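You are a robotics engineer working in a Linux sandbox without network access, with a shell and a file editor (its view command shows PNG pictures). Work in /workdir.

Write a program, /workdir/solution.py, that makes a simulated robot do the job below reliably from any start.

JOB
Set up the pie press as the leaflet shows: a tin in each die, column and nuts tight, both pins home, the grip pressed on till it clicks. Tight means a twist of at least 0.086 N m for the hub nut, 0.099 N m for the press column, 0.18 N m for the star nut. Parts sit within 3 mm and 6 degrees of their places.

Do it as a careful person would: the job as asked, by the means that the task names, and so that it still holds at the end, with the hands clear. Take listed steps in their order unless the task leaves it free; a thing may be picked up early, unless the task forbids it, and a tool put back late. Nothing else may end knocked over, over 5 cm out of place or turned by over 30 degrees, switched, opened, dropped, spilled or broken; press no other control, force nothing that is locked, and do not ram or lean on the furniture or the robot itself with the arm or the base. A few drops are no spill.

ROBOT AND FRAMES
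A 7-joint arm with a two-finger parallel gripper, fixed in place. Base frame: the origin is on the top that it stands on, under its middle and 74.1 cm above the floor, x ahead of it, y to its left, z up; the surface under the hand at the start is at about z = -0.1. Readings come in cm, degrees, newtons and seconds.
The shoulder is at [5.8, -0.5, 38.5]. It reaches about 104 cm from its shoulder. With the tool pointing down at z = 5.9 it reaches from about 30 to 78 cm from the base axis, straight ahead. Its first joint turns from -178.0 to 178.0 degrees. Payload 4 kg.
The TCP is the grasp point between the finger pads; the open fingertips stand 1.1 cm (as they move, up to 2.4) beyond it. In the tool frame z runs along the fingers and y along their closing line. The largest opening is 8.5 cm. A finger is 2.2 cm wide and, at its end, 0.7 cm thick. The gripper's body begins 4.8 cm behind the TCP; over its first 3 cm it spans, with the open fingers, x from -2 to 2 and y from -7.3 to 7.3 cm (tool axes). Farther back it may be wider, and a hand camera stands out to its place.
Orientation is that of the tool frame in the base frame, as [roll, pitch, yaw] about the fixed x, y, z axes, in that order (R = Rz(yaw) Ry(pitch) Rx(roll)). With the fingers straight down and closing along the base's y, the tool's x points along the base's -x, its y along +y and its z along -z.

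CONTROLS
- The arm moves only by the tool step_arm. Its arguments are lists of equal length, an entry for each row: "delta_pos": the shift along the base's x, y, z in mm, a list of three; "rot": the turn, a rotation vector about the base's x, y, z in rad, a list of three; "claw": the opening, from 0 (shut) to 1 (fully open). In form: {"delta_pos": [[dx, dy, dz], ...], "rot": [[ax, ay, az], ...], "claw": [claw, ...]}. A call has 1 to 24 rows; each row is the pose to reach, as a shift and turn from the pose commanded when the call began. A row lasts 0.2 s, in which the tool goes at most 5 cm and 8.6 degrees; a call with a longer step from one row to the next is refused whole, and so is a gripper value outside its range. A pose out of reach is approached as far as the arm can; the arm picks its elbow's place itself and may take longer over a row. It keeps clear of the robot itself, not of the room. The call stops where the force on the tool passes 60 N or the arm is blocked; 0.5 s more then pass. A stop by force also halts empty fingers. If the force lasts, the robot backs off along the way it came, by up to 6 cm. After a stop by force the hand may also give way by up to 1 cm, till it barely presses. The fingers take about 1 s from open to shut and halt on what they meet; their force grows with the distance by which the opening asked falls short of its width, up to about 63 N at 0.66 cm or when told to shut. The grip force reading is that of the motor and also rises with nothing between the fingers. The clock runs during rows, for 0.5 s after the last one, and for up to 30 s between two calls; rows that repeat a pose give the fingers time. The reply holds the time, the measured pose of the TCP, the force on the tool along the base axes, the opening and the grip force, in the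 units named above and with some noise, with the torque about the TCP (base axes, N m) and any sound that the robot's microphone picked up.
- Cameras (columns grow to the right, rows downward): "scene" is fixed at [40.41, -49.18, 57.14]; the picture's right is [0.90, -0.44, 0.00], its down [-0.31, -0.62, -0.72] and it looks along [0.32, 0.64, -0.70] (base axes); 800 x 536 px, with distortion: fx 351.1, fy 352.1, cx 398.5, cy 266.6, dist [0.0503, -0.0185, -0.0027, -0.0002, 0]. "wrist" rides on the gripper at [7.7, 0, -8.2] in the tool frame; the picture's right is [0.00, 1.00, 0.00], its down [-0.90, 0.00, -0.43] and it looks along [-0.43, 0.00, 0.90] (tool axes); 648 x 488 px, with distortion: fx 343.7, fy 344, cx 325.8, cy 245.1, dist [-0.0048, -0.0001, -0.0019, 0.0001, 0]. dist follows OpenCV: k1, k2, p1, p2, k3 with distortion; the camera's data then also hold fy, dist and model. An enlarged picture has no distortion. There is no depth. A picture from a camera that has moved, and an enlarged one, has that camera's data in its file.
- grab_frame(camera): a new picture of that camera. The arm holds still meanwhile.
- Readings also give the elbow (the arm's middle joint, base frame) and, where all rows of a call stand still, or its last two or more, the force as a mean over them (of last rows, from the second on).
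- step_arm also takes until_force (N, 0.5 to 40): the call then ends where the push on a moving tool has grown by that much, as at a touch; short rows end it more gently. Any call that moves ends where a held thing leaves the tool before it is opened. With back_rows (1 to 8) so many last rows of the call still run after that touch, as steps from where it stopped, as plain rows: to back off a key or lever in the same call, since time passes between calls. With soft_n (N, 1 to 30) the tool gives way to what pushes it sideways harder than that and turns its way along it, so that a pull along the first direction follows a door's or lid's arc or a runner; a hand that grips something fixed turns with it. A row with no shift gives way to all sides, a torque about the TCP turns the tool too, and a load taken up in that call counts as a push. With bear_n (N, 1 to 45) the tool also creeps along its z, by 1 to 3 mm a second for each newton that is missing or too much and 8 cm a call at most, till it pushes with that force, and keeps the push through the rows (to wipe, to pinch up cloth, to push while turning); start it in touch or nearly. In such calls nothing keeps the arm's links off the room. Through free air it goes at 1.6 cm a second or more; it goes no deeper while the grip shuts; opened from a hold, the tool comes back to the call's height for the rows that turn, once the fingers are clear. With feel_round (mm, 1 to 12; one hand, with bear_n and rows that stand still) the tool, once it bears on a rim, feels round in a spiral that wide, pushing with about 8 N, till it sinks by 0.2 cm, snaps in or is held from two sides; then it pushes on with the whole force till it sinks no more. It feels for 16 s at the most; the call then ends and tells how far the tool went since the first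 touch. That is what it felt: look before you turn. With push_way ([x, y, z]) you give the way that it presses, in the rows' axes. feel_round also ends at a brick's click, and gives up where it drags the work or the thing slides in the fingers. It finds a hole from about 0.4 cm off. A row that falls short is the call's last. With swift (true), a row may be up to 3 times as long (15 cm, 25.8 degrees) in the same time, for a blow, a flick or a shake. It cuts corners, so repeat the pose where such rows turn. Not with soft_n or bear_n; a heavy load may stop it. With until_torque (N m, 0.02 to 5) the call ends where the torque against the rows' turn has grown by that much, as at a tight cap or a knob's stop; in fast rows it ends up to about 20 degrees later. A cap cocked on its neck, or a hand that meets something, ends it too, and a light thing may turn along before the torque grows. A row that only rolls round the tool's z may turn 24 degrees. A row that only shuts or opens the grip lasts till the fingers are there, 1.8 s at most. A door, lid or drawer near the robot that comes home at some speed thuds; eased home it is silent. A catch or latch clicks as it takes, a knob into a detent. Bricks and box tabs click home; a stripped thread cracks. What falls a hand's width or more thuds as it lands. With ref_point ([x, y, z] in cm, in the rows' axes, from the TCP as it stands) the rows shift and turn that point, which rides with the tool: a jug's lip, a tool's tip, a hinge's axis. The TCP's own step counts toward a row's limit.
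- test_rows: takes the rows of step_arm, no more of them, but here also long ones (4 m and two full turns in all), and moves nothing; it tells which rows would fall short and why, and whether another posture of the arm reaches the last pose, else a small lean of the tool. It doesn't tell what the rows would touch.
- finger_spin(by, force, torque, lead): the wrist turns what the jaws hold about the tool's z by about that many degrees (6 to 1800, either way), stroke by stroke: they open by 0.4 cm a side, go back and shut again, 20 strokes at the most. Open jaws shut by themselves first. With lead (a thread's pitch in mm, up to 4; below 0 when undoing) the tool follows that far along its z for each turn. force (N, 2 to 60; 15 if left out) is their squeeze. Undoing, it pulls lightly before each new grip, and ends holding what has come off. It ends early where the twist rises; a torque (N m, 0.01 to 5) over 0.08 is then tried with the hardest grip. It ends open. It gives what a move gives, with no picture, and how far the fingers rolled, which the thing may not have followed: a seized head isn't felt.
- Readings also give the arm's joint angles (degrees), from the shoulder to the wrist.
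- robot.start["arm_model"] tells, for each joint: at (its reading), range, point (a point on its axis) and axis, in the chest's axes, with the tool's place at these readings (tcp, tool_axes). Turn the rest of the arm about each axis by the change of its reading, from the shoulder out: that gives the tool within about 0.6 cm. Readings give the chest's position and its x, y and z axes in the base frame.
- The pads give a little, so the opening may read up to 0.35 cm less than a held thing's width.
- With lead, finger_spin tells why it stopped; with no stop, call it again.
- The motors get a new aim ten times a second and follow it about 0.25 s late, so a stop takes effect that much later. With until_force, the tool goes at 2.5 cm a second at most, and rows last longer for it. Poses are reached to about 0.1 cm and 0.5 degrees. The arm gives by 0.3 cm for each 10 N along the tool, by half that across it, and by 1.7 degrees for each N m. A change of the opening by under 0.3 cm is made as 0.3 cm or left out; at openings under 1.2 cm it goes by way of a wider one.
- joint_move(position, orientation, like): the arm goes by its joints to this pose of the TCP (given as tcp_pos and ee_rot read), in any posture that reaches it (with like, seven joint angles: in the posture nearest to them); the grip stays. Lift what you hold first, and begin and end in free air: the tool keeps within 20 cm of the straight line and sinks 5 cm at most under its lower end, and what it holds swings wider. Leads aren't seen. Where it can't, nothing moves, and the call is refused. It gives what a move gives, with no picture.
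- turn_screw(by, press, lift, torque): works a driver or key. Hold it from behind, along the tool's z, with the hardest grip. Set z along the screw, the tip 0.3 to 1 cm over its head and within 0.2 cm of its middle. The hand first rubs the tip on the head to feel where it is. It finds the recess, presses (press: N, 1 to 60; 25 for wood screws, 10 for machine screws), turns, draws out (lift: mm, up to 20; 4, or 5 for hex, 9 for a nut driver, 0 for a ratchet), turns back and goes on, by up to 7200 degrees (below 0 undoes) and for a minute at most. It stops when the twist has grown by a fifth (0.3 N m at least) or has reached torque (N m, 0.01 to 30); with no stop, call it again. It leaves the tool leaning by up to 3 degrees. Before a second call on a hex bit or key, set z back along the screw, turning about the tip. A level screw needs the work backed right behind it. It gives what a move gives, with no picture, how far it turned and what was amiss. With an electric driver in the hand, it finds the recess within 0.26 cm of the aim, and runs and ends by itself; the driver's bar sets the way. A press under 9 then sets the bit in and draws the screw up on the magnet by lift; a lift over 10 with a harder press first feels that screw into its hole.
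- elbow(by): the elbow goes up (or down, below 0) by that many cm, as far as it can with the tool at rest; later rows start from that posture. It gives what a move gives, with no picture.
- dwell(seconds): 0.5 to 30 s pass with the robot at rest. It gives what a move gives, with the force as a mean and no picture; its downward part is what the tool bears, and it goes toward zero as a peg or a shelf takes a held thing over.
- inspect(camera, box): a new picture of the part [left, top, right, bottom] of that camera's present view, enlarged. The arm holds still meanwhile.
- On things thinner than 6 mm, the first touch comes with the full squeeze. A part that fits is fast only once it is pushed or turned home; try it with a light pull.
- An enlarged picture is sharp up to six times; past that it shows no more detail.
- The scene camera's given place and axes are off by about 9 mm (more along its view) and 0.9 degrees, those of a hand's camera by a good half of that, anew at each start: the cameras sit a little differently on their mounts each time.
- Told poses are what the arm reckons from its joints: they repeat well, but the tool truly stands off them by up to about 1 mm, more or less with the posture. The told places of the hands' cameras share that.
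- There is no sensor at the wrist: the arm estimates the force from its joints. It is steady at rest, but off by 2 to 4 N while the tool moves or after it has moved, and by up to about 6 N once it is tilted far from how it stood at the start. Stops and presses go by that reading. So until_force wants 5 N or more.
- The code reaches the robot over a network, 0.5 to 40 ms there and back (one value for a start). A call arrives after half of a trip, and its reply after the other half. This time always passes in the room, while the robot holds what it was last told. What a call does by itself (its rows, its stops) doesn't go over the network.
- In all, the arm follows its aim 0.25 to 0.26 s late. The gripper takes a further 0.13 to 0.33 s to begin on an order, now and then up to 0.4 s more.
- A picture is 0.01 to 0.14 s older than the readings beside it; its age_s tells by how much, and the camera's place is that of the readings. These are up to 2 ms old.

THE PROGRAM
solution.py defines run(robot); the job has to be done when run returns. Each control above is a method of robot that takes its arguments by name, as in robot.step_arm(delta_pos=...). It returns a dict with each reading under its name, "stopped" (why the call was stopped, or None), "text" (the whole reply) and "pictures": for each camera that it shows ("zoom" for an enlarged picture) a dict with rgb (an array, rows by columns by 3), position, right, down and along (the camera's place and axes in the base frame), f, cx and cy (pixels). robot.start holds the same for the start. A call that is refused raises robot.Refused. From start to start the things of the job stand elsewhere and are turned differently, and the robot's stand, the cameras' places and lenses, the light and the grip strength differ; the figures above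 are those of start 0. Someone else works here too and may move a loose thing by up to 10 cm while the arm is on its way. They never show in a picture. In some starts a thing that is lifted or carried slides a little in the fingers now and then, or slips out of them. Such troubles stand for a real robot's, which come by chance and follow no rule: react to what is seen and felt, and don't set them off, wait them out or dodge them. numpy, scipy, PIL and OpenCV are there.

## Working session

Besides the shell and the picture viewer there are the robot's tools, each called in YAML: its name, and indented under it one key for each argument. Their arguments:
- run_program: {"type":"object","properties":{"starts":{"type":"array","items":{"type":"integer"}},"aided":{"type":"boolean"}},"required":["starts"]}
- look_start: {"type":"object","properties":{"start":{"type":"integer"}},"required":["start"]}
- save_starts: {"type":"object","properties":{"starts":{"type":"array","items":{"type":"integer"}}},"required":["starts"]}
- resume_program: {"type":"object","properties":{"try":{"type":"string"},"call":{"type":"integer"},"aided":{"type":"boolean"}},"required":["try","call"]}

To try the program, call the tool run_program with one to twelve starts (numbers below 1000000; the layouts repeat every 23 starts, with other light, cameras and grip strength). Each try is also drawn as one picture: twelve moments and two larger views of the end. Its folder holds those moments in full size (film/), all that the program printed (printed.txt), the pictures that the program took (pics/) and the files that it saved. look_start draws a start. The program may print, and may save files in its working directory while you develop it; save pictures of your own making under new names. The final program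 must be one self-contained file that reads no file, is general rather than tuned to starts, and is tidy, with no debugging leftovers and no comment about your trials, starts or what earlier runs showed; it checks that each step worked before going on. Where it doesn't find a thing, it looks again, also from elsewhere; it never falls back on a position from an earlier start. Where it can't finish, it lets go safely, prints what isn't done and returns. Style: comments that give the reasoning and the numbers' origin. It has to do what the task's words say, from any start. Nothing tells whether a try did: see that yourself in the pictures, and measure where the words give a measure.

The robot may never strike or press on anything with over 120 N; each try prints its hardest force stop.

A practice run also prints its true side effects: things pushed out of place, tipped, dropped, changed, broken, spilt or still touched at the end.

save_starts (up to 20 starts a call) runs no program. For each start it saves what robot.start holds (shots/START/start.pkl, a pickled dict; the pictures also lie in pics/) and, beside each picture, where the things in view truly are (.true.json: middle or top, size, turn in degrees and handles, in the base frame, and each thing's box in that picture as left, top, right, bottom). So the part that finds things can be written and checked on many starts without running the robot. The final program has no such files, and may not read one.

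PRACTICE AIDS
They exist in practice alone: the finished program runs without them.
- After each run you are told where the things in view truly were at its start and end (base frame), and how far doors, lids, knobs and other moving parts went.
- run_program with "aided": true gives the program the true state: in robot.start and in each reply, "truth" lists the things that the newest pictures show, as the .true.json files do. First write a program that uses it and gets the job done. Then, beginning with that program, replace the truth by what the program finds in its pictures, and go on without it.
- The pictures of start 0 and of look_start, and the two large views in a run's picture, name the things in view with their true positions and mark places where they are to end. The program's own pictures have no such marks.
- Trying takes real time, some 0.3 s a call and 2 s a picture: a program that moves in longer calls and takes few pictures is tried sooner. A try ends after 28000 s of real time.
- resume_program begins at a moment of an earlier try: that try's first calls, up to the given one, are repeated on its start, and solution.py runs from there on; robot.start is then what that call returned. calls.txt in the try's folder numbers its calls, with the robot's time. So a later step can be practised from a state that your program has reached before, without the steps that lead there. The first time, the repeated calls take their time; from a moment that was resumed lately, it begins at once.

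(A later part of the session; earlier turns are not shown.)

```bash
cd /workdir && cat src/60_plan.py src/65_room.py
```

```text
# ---------------------------------------------------------------------------
# Parts, and ways to hold them.
# ---------------------------------------------------------------------------

GAP = 0.6           # how much wider than a part the fingers open at the least
NEARLY = 0.25       # a part this near its place is there; the job allows 0.3


class Hold:
    """A way to pinch a part: the fingers close across `width` round `point` and their tips pass it
    by `bite`. At a lean of 0 they point along the part's -z and close along its y, or along its z
    if `endwise`; `spins` turn all that about the part's z."""

    def __init__(self, point, width, bite, leans=range(0, 181, 15), spins=range(0, 360, 10), endwise=False):
        self.point, self.width, self.bite, self.spins = vec(*point), width, bite, np.array(spins)
        self.stances = [turn(roll * X) @ turn(-lean * Y) @ DOWN @ shift((bite - fingertip(width)) * Z)
                        for lean in sorted({wrap(sign * lean) for lean in leans for sign in (-1, 1)}, key=abs)
                        for roll in ((90, -90) if endwise else (0,))]

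    def tools(self, stance):
        """The tool's poses in the part's frame, one for each spin."""
        return [shift(self.point) @ turn(spin * Z) @ stance for spin in self.spins]

    def depth(self, points):
        """How far inside the pads' edges a part's points, given in the tool frame, touch both pads."""
        x, y, z = points.T
        inside = np.minimum(1.1 - abs(x), fingertip(self.width) - z)
        return min(inside[side * y > self.width / 2 - 0.25].max(initial=0) for side in (-1, 1))


class Body:
    """Something with a shape and a pose in the base frame."""

    def __init__(self, name, shape, pose):
        self.name, self.shape, self.pose = name, shape, pose
        self.cloud = surface_of(shape)
        self.box = Block(self.cloud.min(0), self.cloud.max(0))
        self.radius = np.linalg.norm(self.cloud - self.middle(np.eye(4)), axis=1).max()

    def points(self, pose=None):
        return apply(self.pose if pose is None else pose, self.cloud)

    def middle(self, pose=None):
        return apply(self.pose if pose is None else pose, (self.box.low + self.box.high) / 2)


class Part(Body):
    """A loose part, with its holds from the best to the worst. It rests on a flat top with one of
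    its directions `ups` pointing up, and looks the same after a turn of `repeat` about its z (0: any
    turn). The fingers are asked to close `squeeze` under its width; 1 cm gives their full force."""

    def __init__(self, name, shape, pose, ups, holds, repeat=0, squeeze=1.0, mass=0.1):
        super().__init__(name, shape, pose)
        self.ups = [unit(up) for up in ups]
        self.holds, self.repeat, self.squeeze, self.mass = holds, repeat, squeeze, mass
        self.kind = name.rstrip(" 1234").split()[-1]    # parts of a kind can be taken for each other
        self.lost_at = None     # its last pose, for as long as it is missing
        self.seat = None        # where it belongs, once its turn has come

    def gap(self, hold):
        """Where the board presents a part, there is room to open the fingers wider."""
        return 2 * GAP if hold is self.holds[0] else GAP

    def sits_at(self, pose):
        return norm(self.middle() - self.middle(pose)) < NEARLY and norm(swing(pose[:3, 2], self.pose[:3, 2])) < 5

    def is_entered(self):
        """Whether it is on its way into its seat, near enough to be caught there."""
        if self.seat is None:
            return False
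        x, y, z = place(inv(self.seat) @ self.pose)
        return np.hypot(x, y) < 0.5 and z < 3.2 and norm(swing(self.seat[:3, 2], self.pose[:3, 2])) < 20

    def centre_on(self, seat):
        """A round seat fixes all but the part's turn, and more exactly than a picture does."""
        self.pose = seat @ turn(heading((inv(seat) @ self.pose)[:3, 0]) * Z)

    def centred(self, attitude):
        return shift(-self.middle(attitude)) @ attitude

    def resting(self, step):
        """Its attitudes on a flat top, `step` degrees apart, as poses with its middle at the origin."""
        return [self.centred(turn(yaw * Z) @ turn(swing(up + 1e-9 * X, Z))) for up in self.ups
                for yaw in np.arange(0, 360 if abs(up[2]) < 1 else self.repeat or 1, step)]

    def leaning(self, step):
        """Likewise, the attitudes that it may take with one side up on something, by up to 40 degrees."""
        attitudes = [turn(yaw * Z) @ turn(-tilt * Y) @ turn(spin * Z)
                     for tilt in np.arange(step, 180, step) for spin in np.arange(0, self.repeat or 1, step)
                     for yaw in np.arange(0, 360, step / np.sin(np.radians(tilt)))]
        return [self.centred(attitude) for attitude in attitudes
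                if (self.ups @ attitude[2, :3]).max() > np.cos(np.radians(40))]


def lay_out(press):
    """The parts where the board presents them, and the fixed things. A part's place on the board
    only says where to look first: each is found in a picture before it is touched. Its first hold
    is the one for that place; the others are for when it has fallen over."""
    def at(x, y, z=0.0):
        return press @ shift(x, y, BOARD + z)

    def along(axis, places, width, bites, **options):
        return [Hold(where * axis, width, bite, **options) for bite in bites for where in places]

    steep, across_x, across_y, lobes = range(0, 75, 5), (90, 270), (0, 180), range(0, 360, 60)
    parts = [
        Part("column", COLUMN, at(16, 11.5), [Z, (1, 0, -0.05)],
             [Hold(11.6 * Z, 2.19, 1.7, [0])] + along(Z, (7.5, 5, 10, 2.5, 12), 2.19, [0.6]), mass=0.4),
        Part("sleeve", SLEEVE, at(23.5, 11.5), [Z, X, -Z],
             [Hold(5.6 * Z, 3.15, 0.5, [0])] + along(Z, (4, 2.2, 5.4, 0.8), 3.15, [0.7])
             + [Hold(3.1 * Z, 6.2, 0.6, [0], endwise=True)]),
        Part("washer", WASHER, at(-17, 4, 0.8), [Z],
             [Hold(0.15 * Z, 4.0, 0.7, [0]), Hold(0.15 * Z, 4.0, 0.06, [0])], squeeze=0.5),
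        Part("turntable", TURNTABLE, at(-32.5, 5.5, 0.8), [Z], along(Z, [2.7], 2.96, (0.85, 0.3), leans=steep),
             repeat=90, mass=0.6),
        Part("hub nut", HUB_NUT, at(-17, 11.5), [Z, X, -Z],
             [Hold(1.2 * Z, 2.95, 0.9, [0, 10])] + along(Z, [1.2], 2.95, (0.4, -0.15))
             + [Hold(0.9 * Z, 1.8, 0.5, [0], endwise=True)]),
        Part("index pin", INDEX_PIN, at(13.5, -12.5, 0.2), [X],
             [Hold(3.4 * Z, 1.6, 0.75), Hold(3.5 * Z, 1.6, 0.2), Hold(3.25 * Z, 1.6, -0.05, [45]),
              Hold(2.1 * Z, 4.2, 0.6, [0], endwise=True), Hold(1.1 * Z, 0.6, 0.3)]),
        Part("punch", PUNCH, at(39, 4), [Z, (1, 0, -0.225)],
             [Hold(8 * Z, 1.2, 1.5, [0, 10, 20])] + along(Z, (5, 6.5, 8.5), 1.2, [0.5]) + [Hold(2.4 * Z, 4.25, 0.8)]),
        Part("head", HEAD, at(31, 11), [Z, (1, 0.06, 0), (-1, 0.06, 0), (0, 0.73, -0.68), (0, 0.13, -1)],
             [Hold((0, -3.1, 4.4), 2.18, 1.4, [0, 10, 20, 30], across_x), Hold((0, -3.2, 2.5), 2.18, 0, spins=across_x),
              Hold((0, -1.25, 4.4), 6.09, 0.6, spins=across_y), Hold(3.2 * Z, 3.58, 0.8, spins=across_x),
              Hold((0, -0.9, 3.19), 6.37, 0.8, [0], endwise=True), Hold((0, -6.4, 1.17), 2.33, 0.8, [0], endwise=True)],
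             repeat=360),
        Part("lever", LEVER, at(15.5, 4.5, 1.5), [Z, X, -X, -Y],
             [Hold(-2.6 * Y, 0.99, 0.5, [0], across_x)] + along(-Y, (3.2, 4.2, 1), 0.99, (0.2, -0.25), spins=across_x)
             + along(-Y, (3.2, 4.2, 1), 1.4, (0.35, 0, -0.55), spins=[0], endwise=True)
             + [Hold(-6.6 * Y, 0.79, 0.3, spins=across_x), Hold(-6.6 * Y, 0.79, 0.3, spins=[0], endwise=True)],
             repeat=360),
        Part("star nut", STAR_NUT, at(39, 11.5), [Z, Y, -Z],
             [Hold(1.2 * Z, 3.3, 0.85, [0, 5, 10, 15], lobes)] + along(Z, [1.1], 3.3, (0.4, -0.15), spins=lobes)
             + along(Z, [1.1], 3.5, (0.4, -0.15), spins=range(30, 360, 60))
             + [Hold(0.89 * Z, 1.78, 0.5, [0], endwise=True)], repeat=60),
        Part("pivot pin", PIVOT_PIN, at(26.8, -5.5, 1.6) @ Z_TO_X, [X],
             [Hold(4.9 * Z, 1.6, 0.7, [90]), Hold(4.9 * Z, 1.6, 0.4), Hold(4.1 * Z, 1.6, 0.35),
              Hold(2.5 * Z, 5.0, 0.6, [0], endwise=True), Hold(1.8 * Z, 0.6, 0.3)]),
        Part("grip", GRIP, at(22.57, 4.2, 1.76) @ Z_TO_FRONT, [(1, 0, 0.028)],
             [Hold(4.4 * Z, 2.3, 1.05, [90]), Hold(4.4 * Z, 2.3, 0.5), Hold(7.5 * Z, 2.55, 0.6),
              Hold(1.3 * Z, 2.1, 0.6)])]
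    for k, spot in enumerate([(-16, -4.5), (-21, -12.5), (-30, -12.5), (-39, -12.5)], 1):
        parts.append(Part(f"die {k}", DIE, at(*spot), [Z, X, -Z],
                          [Hold(2.15 * Z, 5.75, 0.6, steep)] + along(Z, (2.0, 1.1), 5.75, [0.5])
                          + [Hold(1.35 * Z, 2.69, 0, [0], endwise=True)], mass=0.15))
    for k, spot in enumerate([(21, -13), (30, -13), (39, -13), (39, -4.5)], 1):
        # The thin tins are squeezed less; by how they are turned, the fingers halt at 4.85 to 5.1 cm.
        parts.append(Part(f"tin {k}", TIN, at(*spot), [Z, (1, 0, -0.1), -Z],
                          [Hold(2.1 * Z, 5.1, 1.0, [0]), Hold(2.1 * Z, 5.1, 0.45), Hold(2.1 * Z, 5.1, -1.05, [135])],
                          squeeze=0.58))

    def peg(radius, height):
        return Lathe([(0, 0), (radius, 0), (radius, height), (0, height)])

    stand = Lathe([(0, 0), (1.3, 0), (1.3, 0.8), (0.55, 0.8), (0.45, 1.8), (0, 1.8)])
    rests = [("washer's stand", at(-17, 4), stand), ("turntable's stand", at(-32.5, 5.5), stand),
             ("column's peg", at(16, 11.5), peg(0.42, 0.8)), ("sleeve's peg", at(23.5, 11.5), peg(1.0, 0.8)),
             ("hub nut's peg", at(-17, 11.5), peg(0.32, 0.8)), ("star nut's peg", at(39, 11.5), peg(0.32, 0.8)),
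             ("index pin's holder", at(13.5, -12.5), peg(0.9, 2.52)),
             ("lever's rest", at(15.5, 1.9), Block((-0.45, -2.85, 0), (0.45, 2.85, 0.78))),
             ("grip's front rest", at(22.57, 3.0), Block((-1.5, -0.3, 0), (1.5, 0.3, 1.8))),
             ("grip's rear rest", at(22.57, -3.3), Block((-1.7, -0.3, 0), (1.7, 0.3, 1.8))),
             ("pivot pin's front rest", at(27.9, -5.5), Block((-0.3, -0.7, 0), (0.3, 0.7, 1.5))),
             ("pivot pin's rear rest", at(31.0, -5.5), Block((-0.55, -0.45, 0), (0.55, 0.45, 0.77)))]
    fixed = [Body("plate", PLATE, press), Body("spindle", SPINDLE, press), Body("stud", STUD, press)]
    fixed += [Body(name, [solid], pose) for name, pose, solid in rests]
    return {body.name: body for body in parts + fixed}


# ---------------------------------------------------------------------------
# Room for the hand and for the parts.
# ---------------------------------------------------------------------------

def box_distances(points, low, high):
    """The distances from points to boxes; below zero inside."""
    outside = np.maximum(low - points, points - high)
    return np.linalg.norm(np.maximum(outside, 0), axis=-1) + np.minimum(outside.max(-1), 0)


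def limits(boxes):
    """The low and the high corners of boxes, as one array."""
    return np.float32([[box.low for box in boxes], [box.high for box in boxes]])


@cache
def hand_limits(*openings):
    return limits([box for opening in openings for box in hand_shape(opening)])


# Taking a part with `tool` (a pose in its frame) and leaving it at the pose `end`.
Transfer = namedtuple("Transfer", "cost hold tool end", defaults=[np.inf, None, None, None])
BOX_CORNERS = np.array(list(np.ndindex(2, 2, 2)), np.float32)
CELL, CELLS = 0.5, 520      # the map of heights reaches 130 cm each way from the robot


class Room:
    """Tells where the hand and a part can go among the bodies. The hand keeps in front of the
    board's y = `rear`, and away from the `blocked` tool poses."""

    def __init__(self, board, bodies, rear, blocked):
        self.board, self.rear, self.blocked = board, rear, blocked
        self.clouds = [np.float32(body.points()) for body in bodies]
        self.middles = np.array([(c.min(0) + c.max(0)) / 2 for c in self.clouds])
        self.radii = np.array([np.linalg.norm(c - m, axis=1).max() for c, m in zip(self.clouds, self.middles)])
        self.known_costs = {}

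    def gaps(self, pose, boxes, enough):
        """Gaps from each box at the pose to the surroundings (first row) and to each body nearer than `enough`."""
        low, high = boxes[:, :, None]
        corners = apply(inv(self.board) @ pose, low + BOX_CORNERS * (high - low))
        x, y, height = np.moveaxis(corners - BOARD_LOW * Z, -1, 0)
        to_rear = 0.89 * (self.rear - y) + 0.45 * height    # that limit leans back much as the leaflet does
        rows = [np.min([box_distances(corners, BOARD_LOW, BOARD_HIGH), height, to_rear, SIDE_WALL - x], (0, 2))]
        back = np.float32(inv(pose))
        nears = box_distances(apply(back, self.middles), low, high) < self.radii + enough
        for cloud, near in zip(self.clouds, nears.T):
            if near.any():
                points = cloud @ back[:3, :3].T + back[:3, 3]
                points = points[((points > low[near].min(0) - enough) & (points < high[near].max(0) + enough)).all(1)]
                rows.append(np.full(len(near), float(enough)))
                rows[-1][near] = box_distances(points, low[near], high[near]).min(1, initial=enough)
        return np.array(rows)

    def cost(self, tool, openings, mass=0.0):
        """What speaks against working at this tool pose; infinite if it can't be. One point stands
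        for 12 degrees of lean, and the other terms are weighed against that."""
        if tool[2, 2] > -0.24:      # leant by over 76 degrees, the wrist would lie on the table
            return np.inf
        margin = min(reach_margin(tool), reach_margin(tool @ shift(-3 * Z)))
        if margin < 0 or any(norm(place(tool) - place(pose)) < 1 and norm(turn_between(tool, pose)) < 25
                             for pose in self.blocked):
            return np.inf
        lean, twist = lean_and_twist(tool)
        cost = (norm(lean) / 12 + abs(twist - 30) / 150 + 3 * max(0, 1 - margin / 3) ** 2
                + 100 * max(0, shoulder_load(tool, mass) - 0.94))
        boxes = hand_limits(*openings)
        # The fingers' boxes are exact and have to come close; the rest of the hand is known less well.
        finger = boxes[0, :, 2] > -4
        least, ample = np.where(finger, 0.02, 0.15), np.where(finger, 0.7, 2.0)
        for back in (0, 1.2, 3):
            gaps = self.gaps(tool @ shift(-back * Z), boxes, 2.0)
            if (gaps < least).any():
                return np.inf
            tight = np.maximum(0, 1 - gaps / ample) ** 2
            cost += 2 * (tight[:, finger].max(1).sum() + tight[:, ~finger].max(1).sum())
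        return cost

    def costs(self, part, pose, hold, stance, gap):
        """The costs of all spins of a hold on a part at a pose, with the fingers opening by `gap`."""
        key = pose.tobytes(), hold, stance.tobytes(), gap
        if key not in self.known_costs:
            low, high = hand_limits(hold.width + 0.8)[:, :, None]
            costs = []
            for tool in hold.tools(stance):
                cost = self.cost(pose @ tool, (hold.width, hold.width + gap), part.mass)
                if cost < np.inf:
                    points = part.points(inv(tool))
                    if hold.depth(points) < 0.15 or box_distances(points, low, high).min() < 0.1:
                        cost = np.inf
                costs.append(cost)
            self.known_costs[key] = np.array(costs)
        return self.known_costs[key]

    def transfer(self, part, start, end):
        """The best way to take a part at one pose and leave it at another, turned as its shape allows."""
        best = Transfer()
        for rank, hold in enumerate(part.holds):
            change = hold.spins - hold.spins[:, None]
            extra = 3 * rank ** 0.5 + abs(wrap(change)) / 400 + np.where(change % (part.repeat or 1), np.inf, 0)
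            for stance in hold.stances:
                take = self.costs(part, start, hold, stance, part.gap(hold))
                if take.min() < best.cost:
                    total = take[:, None] + self.costs(part, end, hold, stance, GAP) + extra
                    i, j = np.unravel_index(total.argmin(), total.shape)
                    if total[i, j] < best.cost:
                        best = Transfer(total[i, j], hold, hold.tools(stance)[i], end @ turn(change[i, j] * Z))
            if best.hold:
                break
        return best

    def from_above(self, part):
        """The best way to take a part along its own axis."""
        hold = part.holds[0]
        costs = self.costs(part, part.pose, hold, hold.stances[0], part.gap(hold))
        return Transfer(costs.min(), hold, hold.tools(hold.stances[0])[costs.argmin()], part.pose)

    def detour(self, part, goal):
        """The first of several transfers that take a part to a goal by way of free spots."""
        ends, stops = [(goal, 0.0)], self.free_poses(part)
        for _ in range(3):      # backward from the goal, one more stop each time
            ends = [(stop, min(self.transfer(part, stop, end).cost + rest for end, rest in ends)) for stop in stops]
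            ends = [(stop, rest) for stop, rest in ends if rest < np.inf]
            firsts = [(self.transfer(part, part.pose, stop), rest) for stop, rest in ends]
            first = min(firsts, key=lambda pair: pair[0].cost + pair[1], default=[Transfer()])[0]
            if first.hold or not ends:
                break
        return first

    @cached_property
    def relief(self):
        """The height of table, board and bodies over a grid of cells."""
        heights = np.full((CELLS, CELLS), self.board[2, 3] + BOARD_LOW[2], np.float32)
        points = np.vstack(self.clouds + [apply(self.board, Block(BOARD_LOW, BOARD_HIGH).surface(CELL))])
        np.maximum.at(heights, self.cells(points), points[:, 2])
        return cv2.morphologyEx(heights, cv2.MORPH_CLOSE, np.ones((3, 3)))

    @staticmethod
    def cells(points):
        return tuple(np.clip(points[..., axis] / CELL + CELLS / 2, 0, CELLS - 1).astype(int) for axis in (0, 1))

    def settled(self, points, shifts):
        """The shifts, each with the height at which the points come to rest on what is beneath."""
        points = points[np.argsort(points[:, 2])]
        lowest = points[np.unique(np.ravel_multi_index(self.cells(points), (CELLS, CELLS)), return_index=True)[1]]
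        return np.c_[shifts[:, :2], (self.relief[self.cells(lowest + shifts[:, None])] - lowest[:, 2]).max(1)]

    @cached_property
    def spare(self):
        """How far the ground is flat round each cell."""
        flat = cv2.morphologyEx(self.relief, cv2.MORPH_GRADIENT, np.ones((3, 3))) < 0.05
        return CELL * cv2.distanceTransform(np.uint8(flat), cv2.DIST_L2, 5)

    def laid_flat(self, part, pose):
        """A measured pose, or the one next to it in which the part lies flat on what is beneath. A thin
        part can only be pinched if its height is exact, and what it lies on tells that best."""
        spun = pose if part.repeat else pose @ turn(heading(pose[2, :3]) * Z)
        for up in part.ups:
            flat = turn_about(part.middle(pose), swing(spun[:3, :3] @ up, Z)) @ pose
            # The map's cells are coarse, so a wall right beside the part may seem to be under it.
            rise = min(self.settled(part.points(flat), grid((CELL, CELL, 0), CELL))[:, 2], key=abs)
            if abs(part.points(flat) + rise * Z - part.points(pose)).max() < 0.35:
                return shift(rise * Z) @ flat
        return pose

    def way_out(self, part):
        """The level direction that leads to most room for a part, through nothing and not off the
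        table. A part that is caught on all sides is tipped in a hollow, and has to go back upright."""
        def overlap(way):
            return np.maximum(self.relief[self.cells(points + way)] - points[:, 2] - NEARLY, 0).mean()

        points, best = part.points(), (-np.inf, -part.pose[:3, 2] * (X + Y))
        for angle in range(0, 360, 15):
            for way in np.arange(0.5, 5, 0.5)[:, None] * turn(angle * Z)[:3, 0]:
                if overlap(way) > overlap(0) + 0.01 or apply(inv(self.board), part.middle() + way)[1] < BOARD_LOW[1] + 1:
                    break
                merit = np.minimum(self.spare[self.cells(points + way)], 3).mean() - 0.1 * norm(way) - 5 * overlap(way)
                if merit > best[0] and norm(way) > 1.2:
                    best = merit, way
        return unit(best[1])

    def free_poses(self, part):
        """For each way that a part can rest, the roomiest flat spot in easy reach, on board or plate."""
        spots = apply(self.board, grid((39, 12, 0), 1.5))
        ease = -abs(np.linalg.norm((spots - SHOULDER)[:, :2], axis=1) - 55) / 12
        poses = []
        for attitude in part.resting(45):
            points = part.points(attitude)
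            room = self.spare[self.cells(points[::3] + spots[:, None])].min(1)
            best = (np.minimum(room, 4) + ease - 9 * (room < 0.5)).argmax()
            if room[best] >= 0.5:
                poses.append(shift(self.settled(points, spots[[best]])[0]) @ attitude)
        return poses

    def route(self, start, goal, load, pace):
        """Poses on a way between two tool poses that rises no higher, and no sooner, than it takes
        to leave 2 cm all round the load: a part that slips out should not fall far."""
        def line(a, b):
            return between(a, b, pace, 6.9)

        if norm((place(goal) - place(start))[:2]) < 4:
            gap = min(self.least_gap(pose, load, 1.1) for pose in (start, goal)) - 0.1
            if all(self.least_gap(pose, load, 1.1) >= gap for pose in line(start, goal)):
                return [goal]
        midway = bearing((place(start) + place(goal)) / 2)
        easy = tool_pose(apply(turn(midway * Z), (55, 0, goal[2, 3])) + SHOULDER * X, midway - 150)
        for way in ([start] + line(start, goal), [start] + line(start, easy) + line(easy, goal)):
            if len(load) > 1:
                way = [shift(min(0, start[2, 3] - pose[2, 3]) * Z) @ pose for pose in way[:-1]] + [goal]
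            heights = vec(*[self.clear_height(pose, load) for pose in way])
            # One climb and one descent, each a pose away from the obstacle.
            heights = np.max([heights, np.r_[heights[1:], 0], np.r_[0, heights[:-1]]], axis=0)
            heights = np.minimum(np.maximum.accumulate(heights), np.maximum.accumulate(heights[::-1])[::-1])
            poses = [shift((height - pose[2, 3]) * Z) @ pose for pose, height in zip(way, heights)]
            if min(map(reach_margin, poses)) > min(0, reach_margin(start), reach_margin(goal)) - 0.5:
                return poses + [goal]
        raise Trouble("there is no clear way for the hand")

    def least_gap(self, tool, load, enough):
        return min(enough, *(self.gaps(tool @ offset, boxes, enough).min() for offset, boxes in load))

    def clear_height(self, tool, load):
        """The lowest height, not under the tool's own, to which the load can come down from above."""
        rise = 20.0     # the press is 17 cm high
        while rise > 0 and (gap := self.least_gap(shift(rise * Z) @ tool, load, 7.0)) > 2.3:
            rise -= gap - 2.0
        return tool[2, 3] + max(rise, 0)
```

```bash
cd /workdir && cat src/70_bench.py
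```

```text
# ---------------------------------------------------------------------------
# Keeping track of the work.
# ---------------------------------------------------------------------------

BASE = PLATE + SPINDLE + STUD
PLATE_CORNERS = [(x, y, 0) for x in (-9.5, 9.5) for y in (-9.5, 14.5)]

SEEN = 0.45         # a model laid over clutter matches about a third of its edges, over its part most
CLEARLY = 0.06      # a freer fit always matches a little better; it has to gain this much to be believed
PATCH = 12.0        # side of the square that is searched for a missing part in one picture

ROUGHLY = Leeway((2, 2, 1, 0.6, 0.6, 4), (1.6, 1.6, 1.0), 0.4, [a * Z for a in (-2, 0, 2)])
SHOVED = Leeway((2, 2, 0, 0, 0, 4), (3, 3, 0), 0.3, grid((0, 0, 8), 2))
STANDING = Leeway((0.5, 0.5, 0, 0, 0, 2), (0.45, 0.45, 0), 0.15)
SEATED = Leeway((0.08, 0.08, 0.02, 0.1, 0.1, 1.5), (0.1, 0.1, 0), 0.1)
ASKEW = Leeway((0.5, 0.5, 0.3, 5, 5, 8), (0.6, 0.6, 0.6), 0.2, grid((8, 8, 0), 8))
# These are in tool axes: the pads centre a part, and mostly it only slides and swivels between them.
GRIPPED = Leeway((0.05, 0.03, 0.02, 0.1, 0.3, 0.1), (0.1, 0, 0), 0.1)
SLIPPED = Leeway((0.6, 0.04, 0.6, 0.5, 10, 0.5), (1.2, 0, 1.5), 0.15, grid((0, 24, 0), 4))
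TWISTED = Leeway((0.6, 0.3, 0.6, 10, 10, 15), (0.6, 0.3, 0.6), 0.15, grid((10, 10, 20), 10))
CAUGHT = Leeway((0.6, 0.3, 3, 10, 10, 5), (0.6, 0.3, 4), 0.3, grid((12, 12, 0), 3))     # by its end, as it fell


class Bench:
    """Knows where the press and the parts are, looks for them and moves the hand among them."""

    def __init__(self, robot):
        self.arm = Arm(robot)
        self.eye = Eye(robot, self.arm)
        self.board, self.bodies = None, {}      # the board's frame is the press frame as first found
        self.fixed_to_press = ["plate", "spindle", "stud"]
        self.held = self.grasp = None           # the part in the fingers, and its pose in the tool frame
        self.hold = None                        # how it is pinched
        self.plate_seen = None                  # the plate's pose as it last showed from the rest pose
        self.before = None                      # the scene camera's picture from before the present step
        self.blocked = []                       # tool poses that the fingers failed to reach in this step

    @property
    def press(self):
        return self.bodies["plate"].pose

    @property
    def parts(self):
        return [body for body in self.bodies.values() if isinstance(body, Part)]

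    def room(self, *without):
        # Behind the board are the robot's own stand and a wall; the hand goes there only after a fallen part.
        rear = max(BOARD_HIGH[1], *(part.points(inv(self.board) @ part.pose)[:, 1].max() for part in self.parts)) + 3
        bodies = [body for body in self.bodies.values() if body not in (self.held, *without)]
        return Room(self.board, bodies, rear, self.blocked)

    def loose_near(self, part, pose, reach):
        """The other parts not yet fitted that come within reach of a part at a pose, the nearest first."""
        gaps = {other: box_distances(other.points(inv(pose) @ other.pose), part.box.low, part.box.high).min()
                for other in self.parts if other is not part and other.name not in self.fixed_to_press}
        return [other for other in sorted(gaps, key=gaps.get) if gaps[other] < reach]

    def screens(self, body, point):
        """Shapes and poses of what may hide a body at a point from the hand camera."""
        near = [(other.shape, other.pose) for other in self.bodies.values()
                if other not in (body, self.held) and norm(other.middle() - point) < 12 + other.radius]
        if self.held not in (None, body):
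            near.append((self.held.shape, self.arm.pose @ self.grasp))
        return near

    def load(self):
        """What moves with the tool, as pairs of a pose in its frame and boxes."""
        hand = [(np.eye(4), limits(hand_shape(self.arm.width)))]
        return hand + [(self.grasp, limits([self.held.box]))] if self.held else hand

    def travel(self, goal):
        """Takes the hand, with what it holds, to a pose by a clear way. An empty hand should arrive
        with room for the wrist to turn on."""
        arm, pace = self.arm, 2.0 if self.held else 3.4
        for last_try in (False, False, True):
            route = self.room().route(arm.aim, goal, self.load(), pace)
            stopped = arm.glide(*route, pace=pace + 1.5, rows_at_once=self.mind_elbow) or ""
            joint_at_end = "at its end" in arm.reply["text"]
            self.check_grip()
            if self.held and stopped:
                self.look_in_hand()
            arrived = norm(place(arm.pose) - place(goal)) < 0.2 and norm(turn_between(arm.pose, goal)) < 1
            if arrived and (last_try or self.held or not arm.is_wound_up()):
                return
            if last_try or "force" in stopped or "outside" in stopped:
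                raise Trouble(f"the hand did not arrive ({stopped})")
            if joint_at_end or arm.is_wound_up():
                with suppress(Trouble):
                    arm.unwind_above(goal, SWIVEL)

    def elbow_room(self):
        elbow = vec(*self.arm.reply["elbow"])
        return min(SIDE_WALL - apply(inv(self.board), elbow)[0],
                   *(np.linalg.norm(body.points() - elbow, axis=1).min() for body in self.bodies.values()))

    def mind_elbow(self):
        """When the hand leans, the arm lets its elbow drift aside by up to 2 cm a row. Raises it if
        it nears the wall or the leaflet, and tells how many rows may pass before the next check."""
        if self.elbow_room() < 14:
            with suppress(Trouble):
                self.arm.call("elbow", by=30)
        return int(np.clip(self.elbow_room() / 2, 5, 24))

    def check_grip(self):
        """Fingers that have lost their part go on to the opening asked, which takes them a moment."""
        if not self.held:
            return
        if self.arm.width < self.hold.width - 0.3 or "left the tool" in (self.arm.reply["stopped"] or ""):
            self.arm.wait()
        if self.arm.width < self.arm.claw * FULL_OPENING + 0.1:
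            part, self.held = self.held, None
            part.lost_at = self.arm.pose @ self.grasp
            raise Trouble(f"the {part.name} is not in the fingers")

    def look_in_hand(self):
        """Measures how the part sits in the fingers, where it may have slid."""
        self.check_grip()
        pose, frame = self.arm.pose @ self.grasp, self.arm.pose.copy()
        frame[:3, 3] = apply(pose, self.hold.point)
        found = self.measure(self.held, pose, frame, GRIPPED, SLIPPED, TWISTED, CAUGHT)
        if found is None:
            self.arm.wait()
            self.check_grip()
            raise Trouble(f"the {self.held.name} does not show in the fingers")
        self.grasp = inv(self.arm.pose) @ found

    def find_plate(self):
        """The press frame to about 1 cm, from the first of several pictures that shows the plate."""
        for camera, pose in (("wrist", REST), ("wrist", tool_pose((48, 0, 37), -25)),
                             ("wrist", tool_pose((63, 0, 37), 180)), ("scene", tool_pose((35, 25, 37), -90))):
            self.arm.glide(pose)
            view = self.eye.picture(camera)
            found = [locate(view, BASE, guess, [], guess, ROUGHLY) for guess in plate_candidates(view)]
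            press, quality = max(found, key=lambda result: result[1], default=(None, 0))
            if quality > SEEN:
                return level(press)
        raise Trouble("the base plate is not to be seen")

    def survey(self):
        """Measures the press frame together with the hand camera's true mount. The fits leave under
        1 mm of play, far less than the told mount is off. Pictures from all round tell the two
        apart, since an error of the mount turns with the hand and the plate does not."""
        self.arm.rest()
        press = self.find_plate()
        middle = apply(press, np.mean(PLATE_CORNERS, 0))
        views, corners = [], []
        for yaw, lean in ((-45, 18), (-80, -15), (-160, 0), (-200, -25), (-270, 15), (-300, -5)):
            self.arm.glide(self.eye.viewpoint(middle, 36, bearing(middle) + yaw, lean))
            view = self.eye.look_at(apply(press, PLATE_CORNERS), 2)
            found, quality = locate(view, BASE, press, [], press, ROUGHLY)
            if quality > 0.6:
                views.append(view)
                corners.append(view.pixels(apply(inv(view.pose) @ found, PLATE_CORNERS)))
        if len(views) < 4:
            raise Trouble("the base plate does not show clearly enough")

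        # The unknowns: the mount (6), the press frame (4) and the arm's own error at each picture (3).
        def poses(k):
            return lambda x: (shift(x[10 + 3 * k:13 + 3 * k]) @ views[k].told @ shift(x[:3]) @ turn(x[3:6]),
                              shift(x[6:9]) @ press @ turn(x[9] * Z))

        def misfit(x):
            pairs = [poses(k)(x) for k in range(len(views))]
            pixels = [view.pixels(apply(inv(camera) @ plate, PLATE_CORNERS))
                      for view, (camera, plate) in zip(views, pairs)]
            return np.r_[x / spread, np.subtract(pixels, corners).ravel()]

        spread = np.r_[[0.6] * 6, [3.0] * 4, [0.035] * 3 * len(views)]
        x = fit_edges([(view, BASE, [], poses(k)) for k, view in enumerate(views)],
                      least_squares(misfit, 0 * spread).x, spread, (0.15, 0.08, 0.04, 0.04))
        self.eye.mount = shift(x[:3]) @ turn(x[3:6])
        self.board = poses(0)(x)[1]
        self.bodies = lay_out(self.board)
        self.withdraw()
        self.find_leaflet()
        self.before = self.overview()

    def find_leaflet(self):
        """It stands somewhere behind the board, where a part that rolls off comes to lie against it."""
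        behind = self.board @ shift(0, BOARD_HIGH[1] + 8, BOARD_LOW[2])
        anywhere = Leeway((12, 12, 0, 0, 0, 20), (12, 6, 0), 0.5, grid((0, 0, 24), 1.5))
        found, quality = locate(self.eye.picture("wrist"), LEAFLET + PRINT, behind, [], behind, anywhere)
        if quality > SEEN:
            self.bodies["leaflet"] = Body("leaflet", LEAFLET, found)

    def viewpoints(self, target, distance):
        """Up to three tool poses that look at a point from different sides, with nothing in between."""
        room, load = self.room(), self.load()
        poses = [self.eye.viewpoint(target, distance + more, bearing(target) + yaw, lean)
                 for yaw in range(-300, -20, 30) for lean in range(-60, 61, 15) for more in (0, 7)]
        cameras = np.array([place(pose @ self.eye.on_tool) for pose in poses])
        near, screens = target + grid((2, 2, 0), 2), self.screens(None, target)
        costs = vec(*[room.cost(pose, [self.arm.width]) for pose in poses])
        for k in np.flatnonzero(costs < np.inf):
            ray = cameras[k] - target
            costs[k] += norm(ray) / 5 + 8 * hidden_by(screens, near + 3 * unit(ray), cameras[k]).mean()
            if min(room.least_gap(poses[k], load, 3.0), 1.5 * reach_margin(poses[k])) < 3.0:
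                costs[k] = np.inf
        return [poses[k] for k in best_apart(1 / (1 + costs), cameras, 3, 0.45 * distance)]

    def withdraw(self):
        """Goes to the rest pose. The plate stands loose on the board, and a sideways push may have
        shifted the whole press; seen from one and the same posture, a shift of 1.5 mm shows."""
        with suppress(Trouble):
            self.travel(REST)
        self.arm.rest()
        self.arm.open_to(FULL_OPENING)
        self.arm.wait()
        plate = self.bodies["plate"]
        found, quality = locate(self.eye.look_at(plate.points(), 3), PLATE, plate.pose,
                                self.screens(plate, plate.middle()), plate.pose, SHOVED)
        if quality < SEEN:
            raise Trouble("the base plate is not where it was")
        if self.plate_seen is None:
            self.plate_seen = found
        if abs(plate.points(found) - plate.points(self.plate_seen)).max() > 0.15:
            change, self.plate_seen = found @ inv(self.plate_seen), found
            for name in self.fixed_to_press:
                self.bodies[name].pose = change @ self.bodies[name].pose

    def measure(self, part, pose, frame, *leeways, to_beat=SEEN):
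        """Fits a part near a pose in a new picture; None if it isn't there. One picture shows depth
        poorly, so each wider leeway has to give a clearly better match than those before it."""
        view = self.eye.look_at(part.points(pose), 1.0)
        others = self.screens(part, part.middle(pose))
        best = None
        for leeway in leeways:
            found, quality = locate(view, part.shape, pose, others, frame, leeway)
            if quality > to_beat:
                best, to_beat = found, quality
            # The lever is seen edge on, where a wrong height and slope can match better by chance.
            to_beat += CLEARLY * (2.5 if part.shape is LEVER else 1)
            if to_beat > 0.88:      # hardly any fit matches better than that
                break
        return best

    def sight(self, part, likely=STANDING):
        """Looks closely at a part where it was last known, and tells whether it is there."""
        found = self.measure(part, part.pose, shift(part.middle()), likely, ASKEW)
        part.pose, part.lost_at = (part.pose, part.pose) if found is None else (found, None)
        return found is not None

    def visit(self, part):
        """Goes to look at a part, from up to three sides, and searches for it if it is gone. Tells
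        whether it is still where it was."""
        known = part.pose
        for viewpoint in self.viewpoints(part.middle(), 16 + part.radius):
            self.travel(viewpoint)
            there = self.sight(part) and part.sits_at(known)
            part.pose = known
            if there:
                return True
        part.lost_at = known
        self.search(part)
        return part.sits_at(known)

    def twins(self, part):
        """The other parts of its kind whose places are known."""
        return [other for other in self.parts if other.kind == part.kind and other is not part and other.lost_at is None]

    def candidates(self, part, view, spot, leaning):
        """Poses near a spot at which a picture may show the part, the likeliest first. Every attitude
        is tried at every place, at the height where the part would rest there."""
        room, step = self.room(part), float(np.clip(part.radius / 10, 0.28, 0.5))
        spots, guesses, scores = spot + grid((PATCH / 2 + 1, PATCH / 2 + 1, 0), step), [], []
        for twin in self.twins(part):
            spots = spots[np.linalg.norm((spots - twin.middle())[:, :2], axis=1) > 1.2]
        for attitude in part.resting(8) + (part.leaning(12) if leaning else []):
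            places = room.settled(part.points(attitude), spots)
            middle = np.median(places, 0)
            score = view.scan(part.shape, shift(middle) @ attitude, [], places - middle, step)
            for k in best_apart(score, places, 3, 1.5):
                guesses.append(shift(places[k]) @ attitude)
                scores.append(score[k])
        marks = np.array([np.r_[part.middle(pose), 3 * pose[:3, 2], 3 * pose[:3, 1] * (part.repeat == 360)]
                          for pose in guesses])
        guesses = [guesses[k] for k in best_apart(scores, marks, 24, 1.0)]
        guesses += [pose for pose in (part.pose, part.lost_at, part.seat) if pose is not None]
        found = sorted((self.refine(part, [view], guess, step) for guess in guesses), key=lambda pair: -pair[1])
        middles = np.array([part.middle(pose) for pose, _ in found])
        return [found[k][0] for k in best_apart([quality - SEEN for _, quality in found], middles, 2, 1.0)]

    def refine(self, part, views, pose, slack):
        """Fits a part, free in all directions, to pictures. Returns its pose and its match, in which the
        worst picture counts most. A few edges match anywhere, so a part that is largely hidden counts less."""
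        frame, others = shift(part.middle(pose)), self.screens(part, part.middle(pose))
        terms = [(view, part.shape, others, lambda x, view=view: (view.pose, nudged(pose, frame, x))) for view in views]
        found = nudged(pose, frame, fit_edges(terms, np.zeros(6), (1, 1, 1, 15, 15, 15), np.geomspace(slack, 0.02, 6)))
        if any(norm(twin.middle() - part.middle(found)) < 1 for twin in self.twins(part)):
            return found, 0.0
        matches = [view.match(part.shape, found, others)
                   * min(1, view.share_shown(part.points(found), others) / 0.6) ** 0.4 for view in views]
        return found, (min(matches) + np.mean(matches)) / 2

    def cross_check(self, part, view, pose):
        """Looks at a candidate from another side, which also fixes its depth. Returns its pose or None."""
        middle = part.middle(pose)
        ray = unit(place(view.pose) - middle)
        self.travel(min(self.viewpoints(middle, 18 + part.radius), default=REST,
                        key=lambda tool: unit(place(tool @ self.eye.on_tool) - middle) @ ray))
        second = self.eye.look_at(part.points(pose), 1.5)
        pose, _ = locate(second, part.shape, pose, self.screens(part, middle), shift(middle) @ turn(swing(Z, ray)),
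                         Leeway((0.1, 0.1, 1.5, 0, 0, 0), (0, 0, 2.4), 0.2))
        pose, quality = self.refine(part, [view, second], pose, 0.15)
        return self.room(part).laid_flat(part, pose) if quality > SEEN + CLEARLY else None

    def overview(self):
        return self.eye.look_at(apply(self.board, grid((42, 21, 0), 21) + BOARD * Z), 6, "scene")

    def changed_spots(self):
        """Where the table looks different from before the present step, the clearest first."""
        self.withdraw()
        spots = apply(self.board, grid((56, 30, 0), 1.0) + 10 * Y)
        spots = self.room().settled(np.zeros((1, 3)), spots) + 0.5 * Z
        return spots[best_apart(self.overview().change_at(spots, self.before) - 0.04, spots, 5, PATCH / 2)]

    def search(self, part, hints=None):
        """If a part is missing, finds it: first where something has changed, then patch by patch outward
        from where it was lost. Near there it may lean on something or be hidden from one side."""
        if part.lost_at is None:
            return
        hints = self.changed_spots() if hints is None else hints
        last = part.middle(part.lost_at)
        spots = last * (X + Y) + self.press[2, 3] * Z + grid((4 * PATCH, 4 * PATCH, 0), PATCH)
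        spots = list(spots[box_distances(apply(inv(self.board), spots), BOARD_LOW, BOARD_HIGH + 5 * Y) < 6])
        spots += [] if part.seat is None else [part.middle(part.seat)]
        ranked = [(0.2 * k, hint) for k, hint in enumerate(hints)]
        ranked += [(0.3 + norm((spot - last)[:2]) / PATCH, spot) for spot in spots]
        looks = sorted((rank + side, k, side) for k, (rank, _) in enumerate(ranked) for side in range(3))
        for _, k, side in looks[:40]:
            rank, spot = ranked[k]
            with suppress(Trouble):
                for viewpoint in self.viewpoints(spot, 22 + part.radius)[side:side + 1]:
                    self.travel(viewpoint)
                    view = self.eye.look_at([spot], 0.7 * PATCH + part.radius)
                    for pose in self.candidates(part, view, spot, leaning=rank < 1.8):
                        found = self.cross_check(part, view, pose)
                        if found is not None:
                            part.pose, part.lost_at = found, None
                            return
        raise Trouble(f"the {part.name} is not to be found")
```

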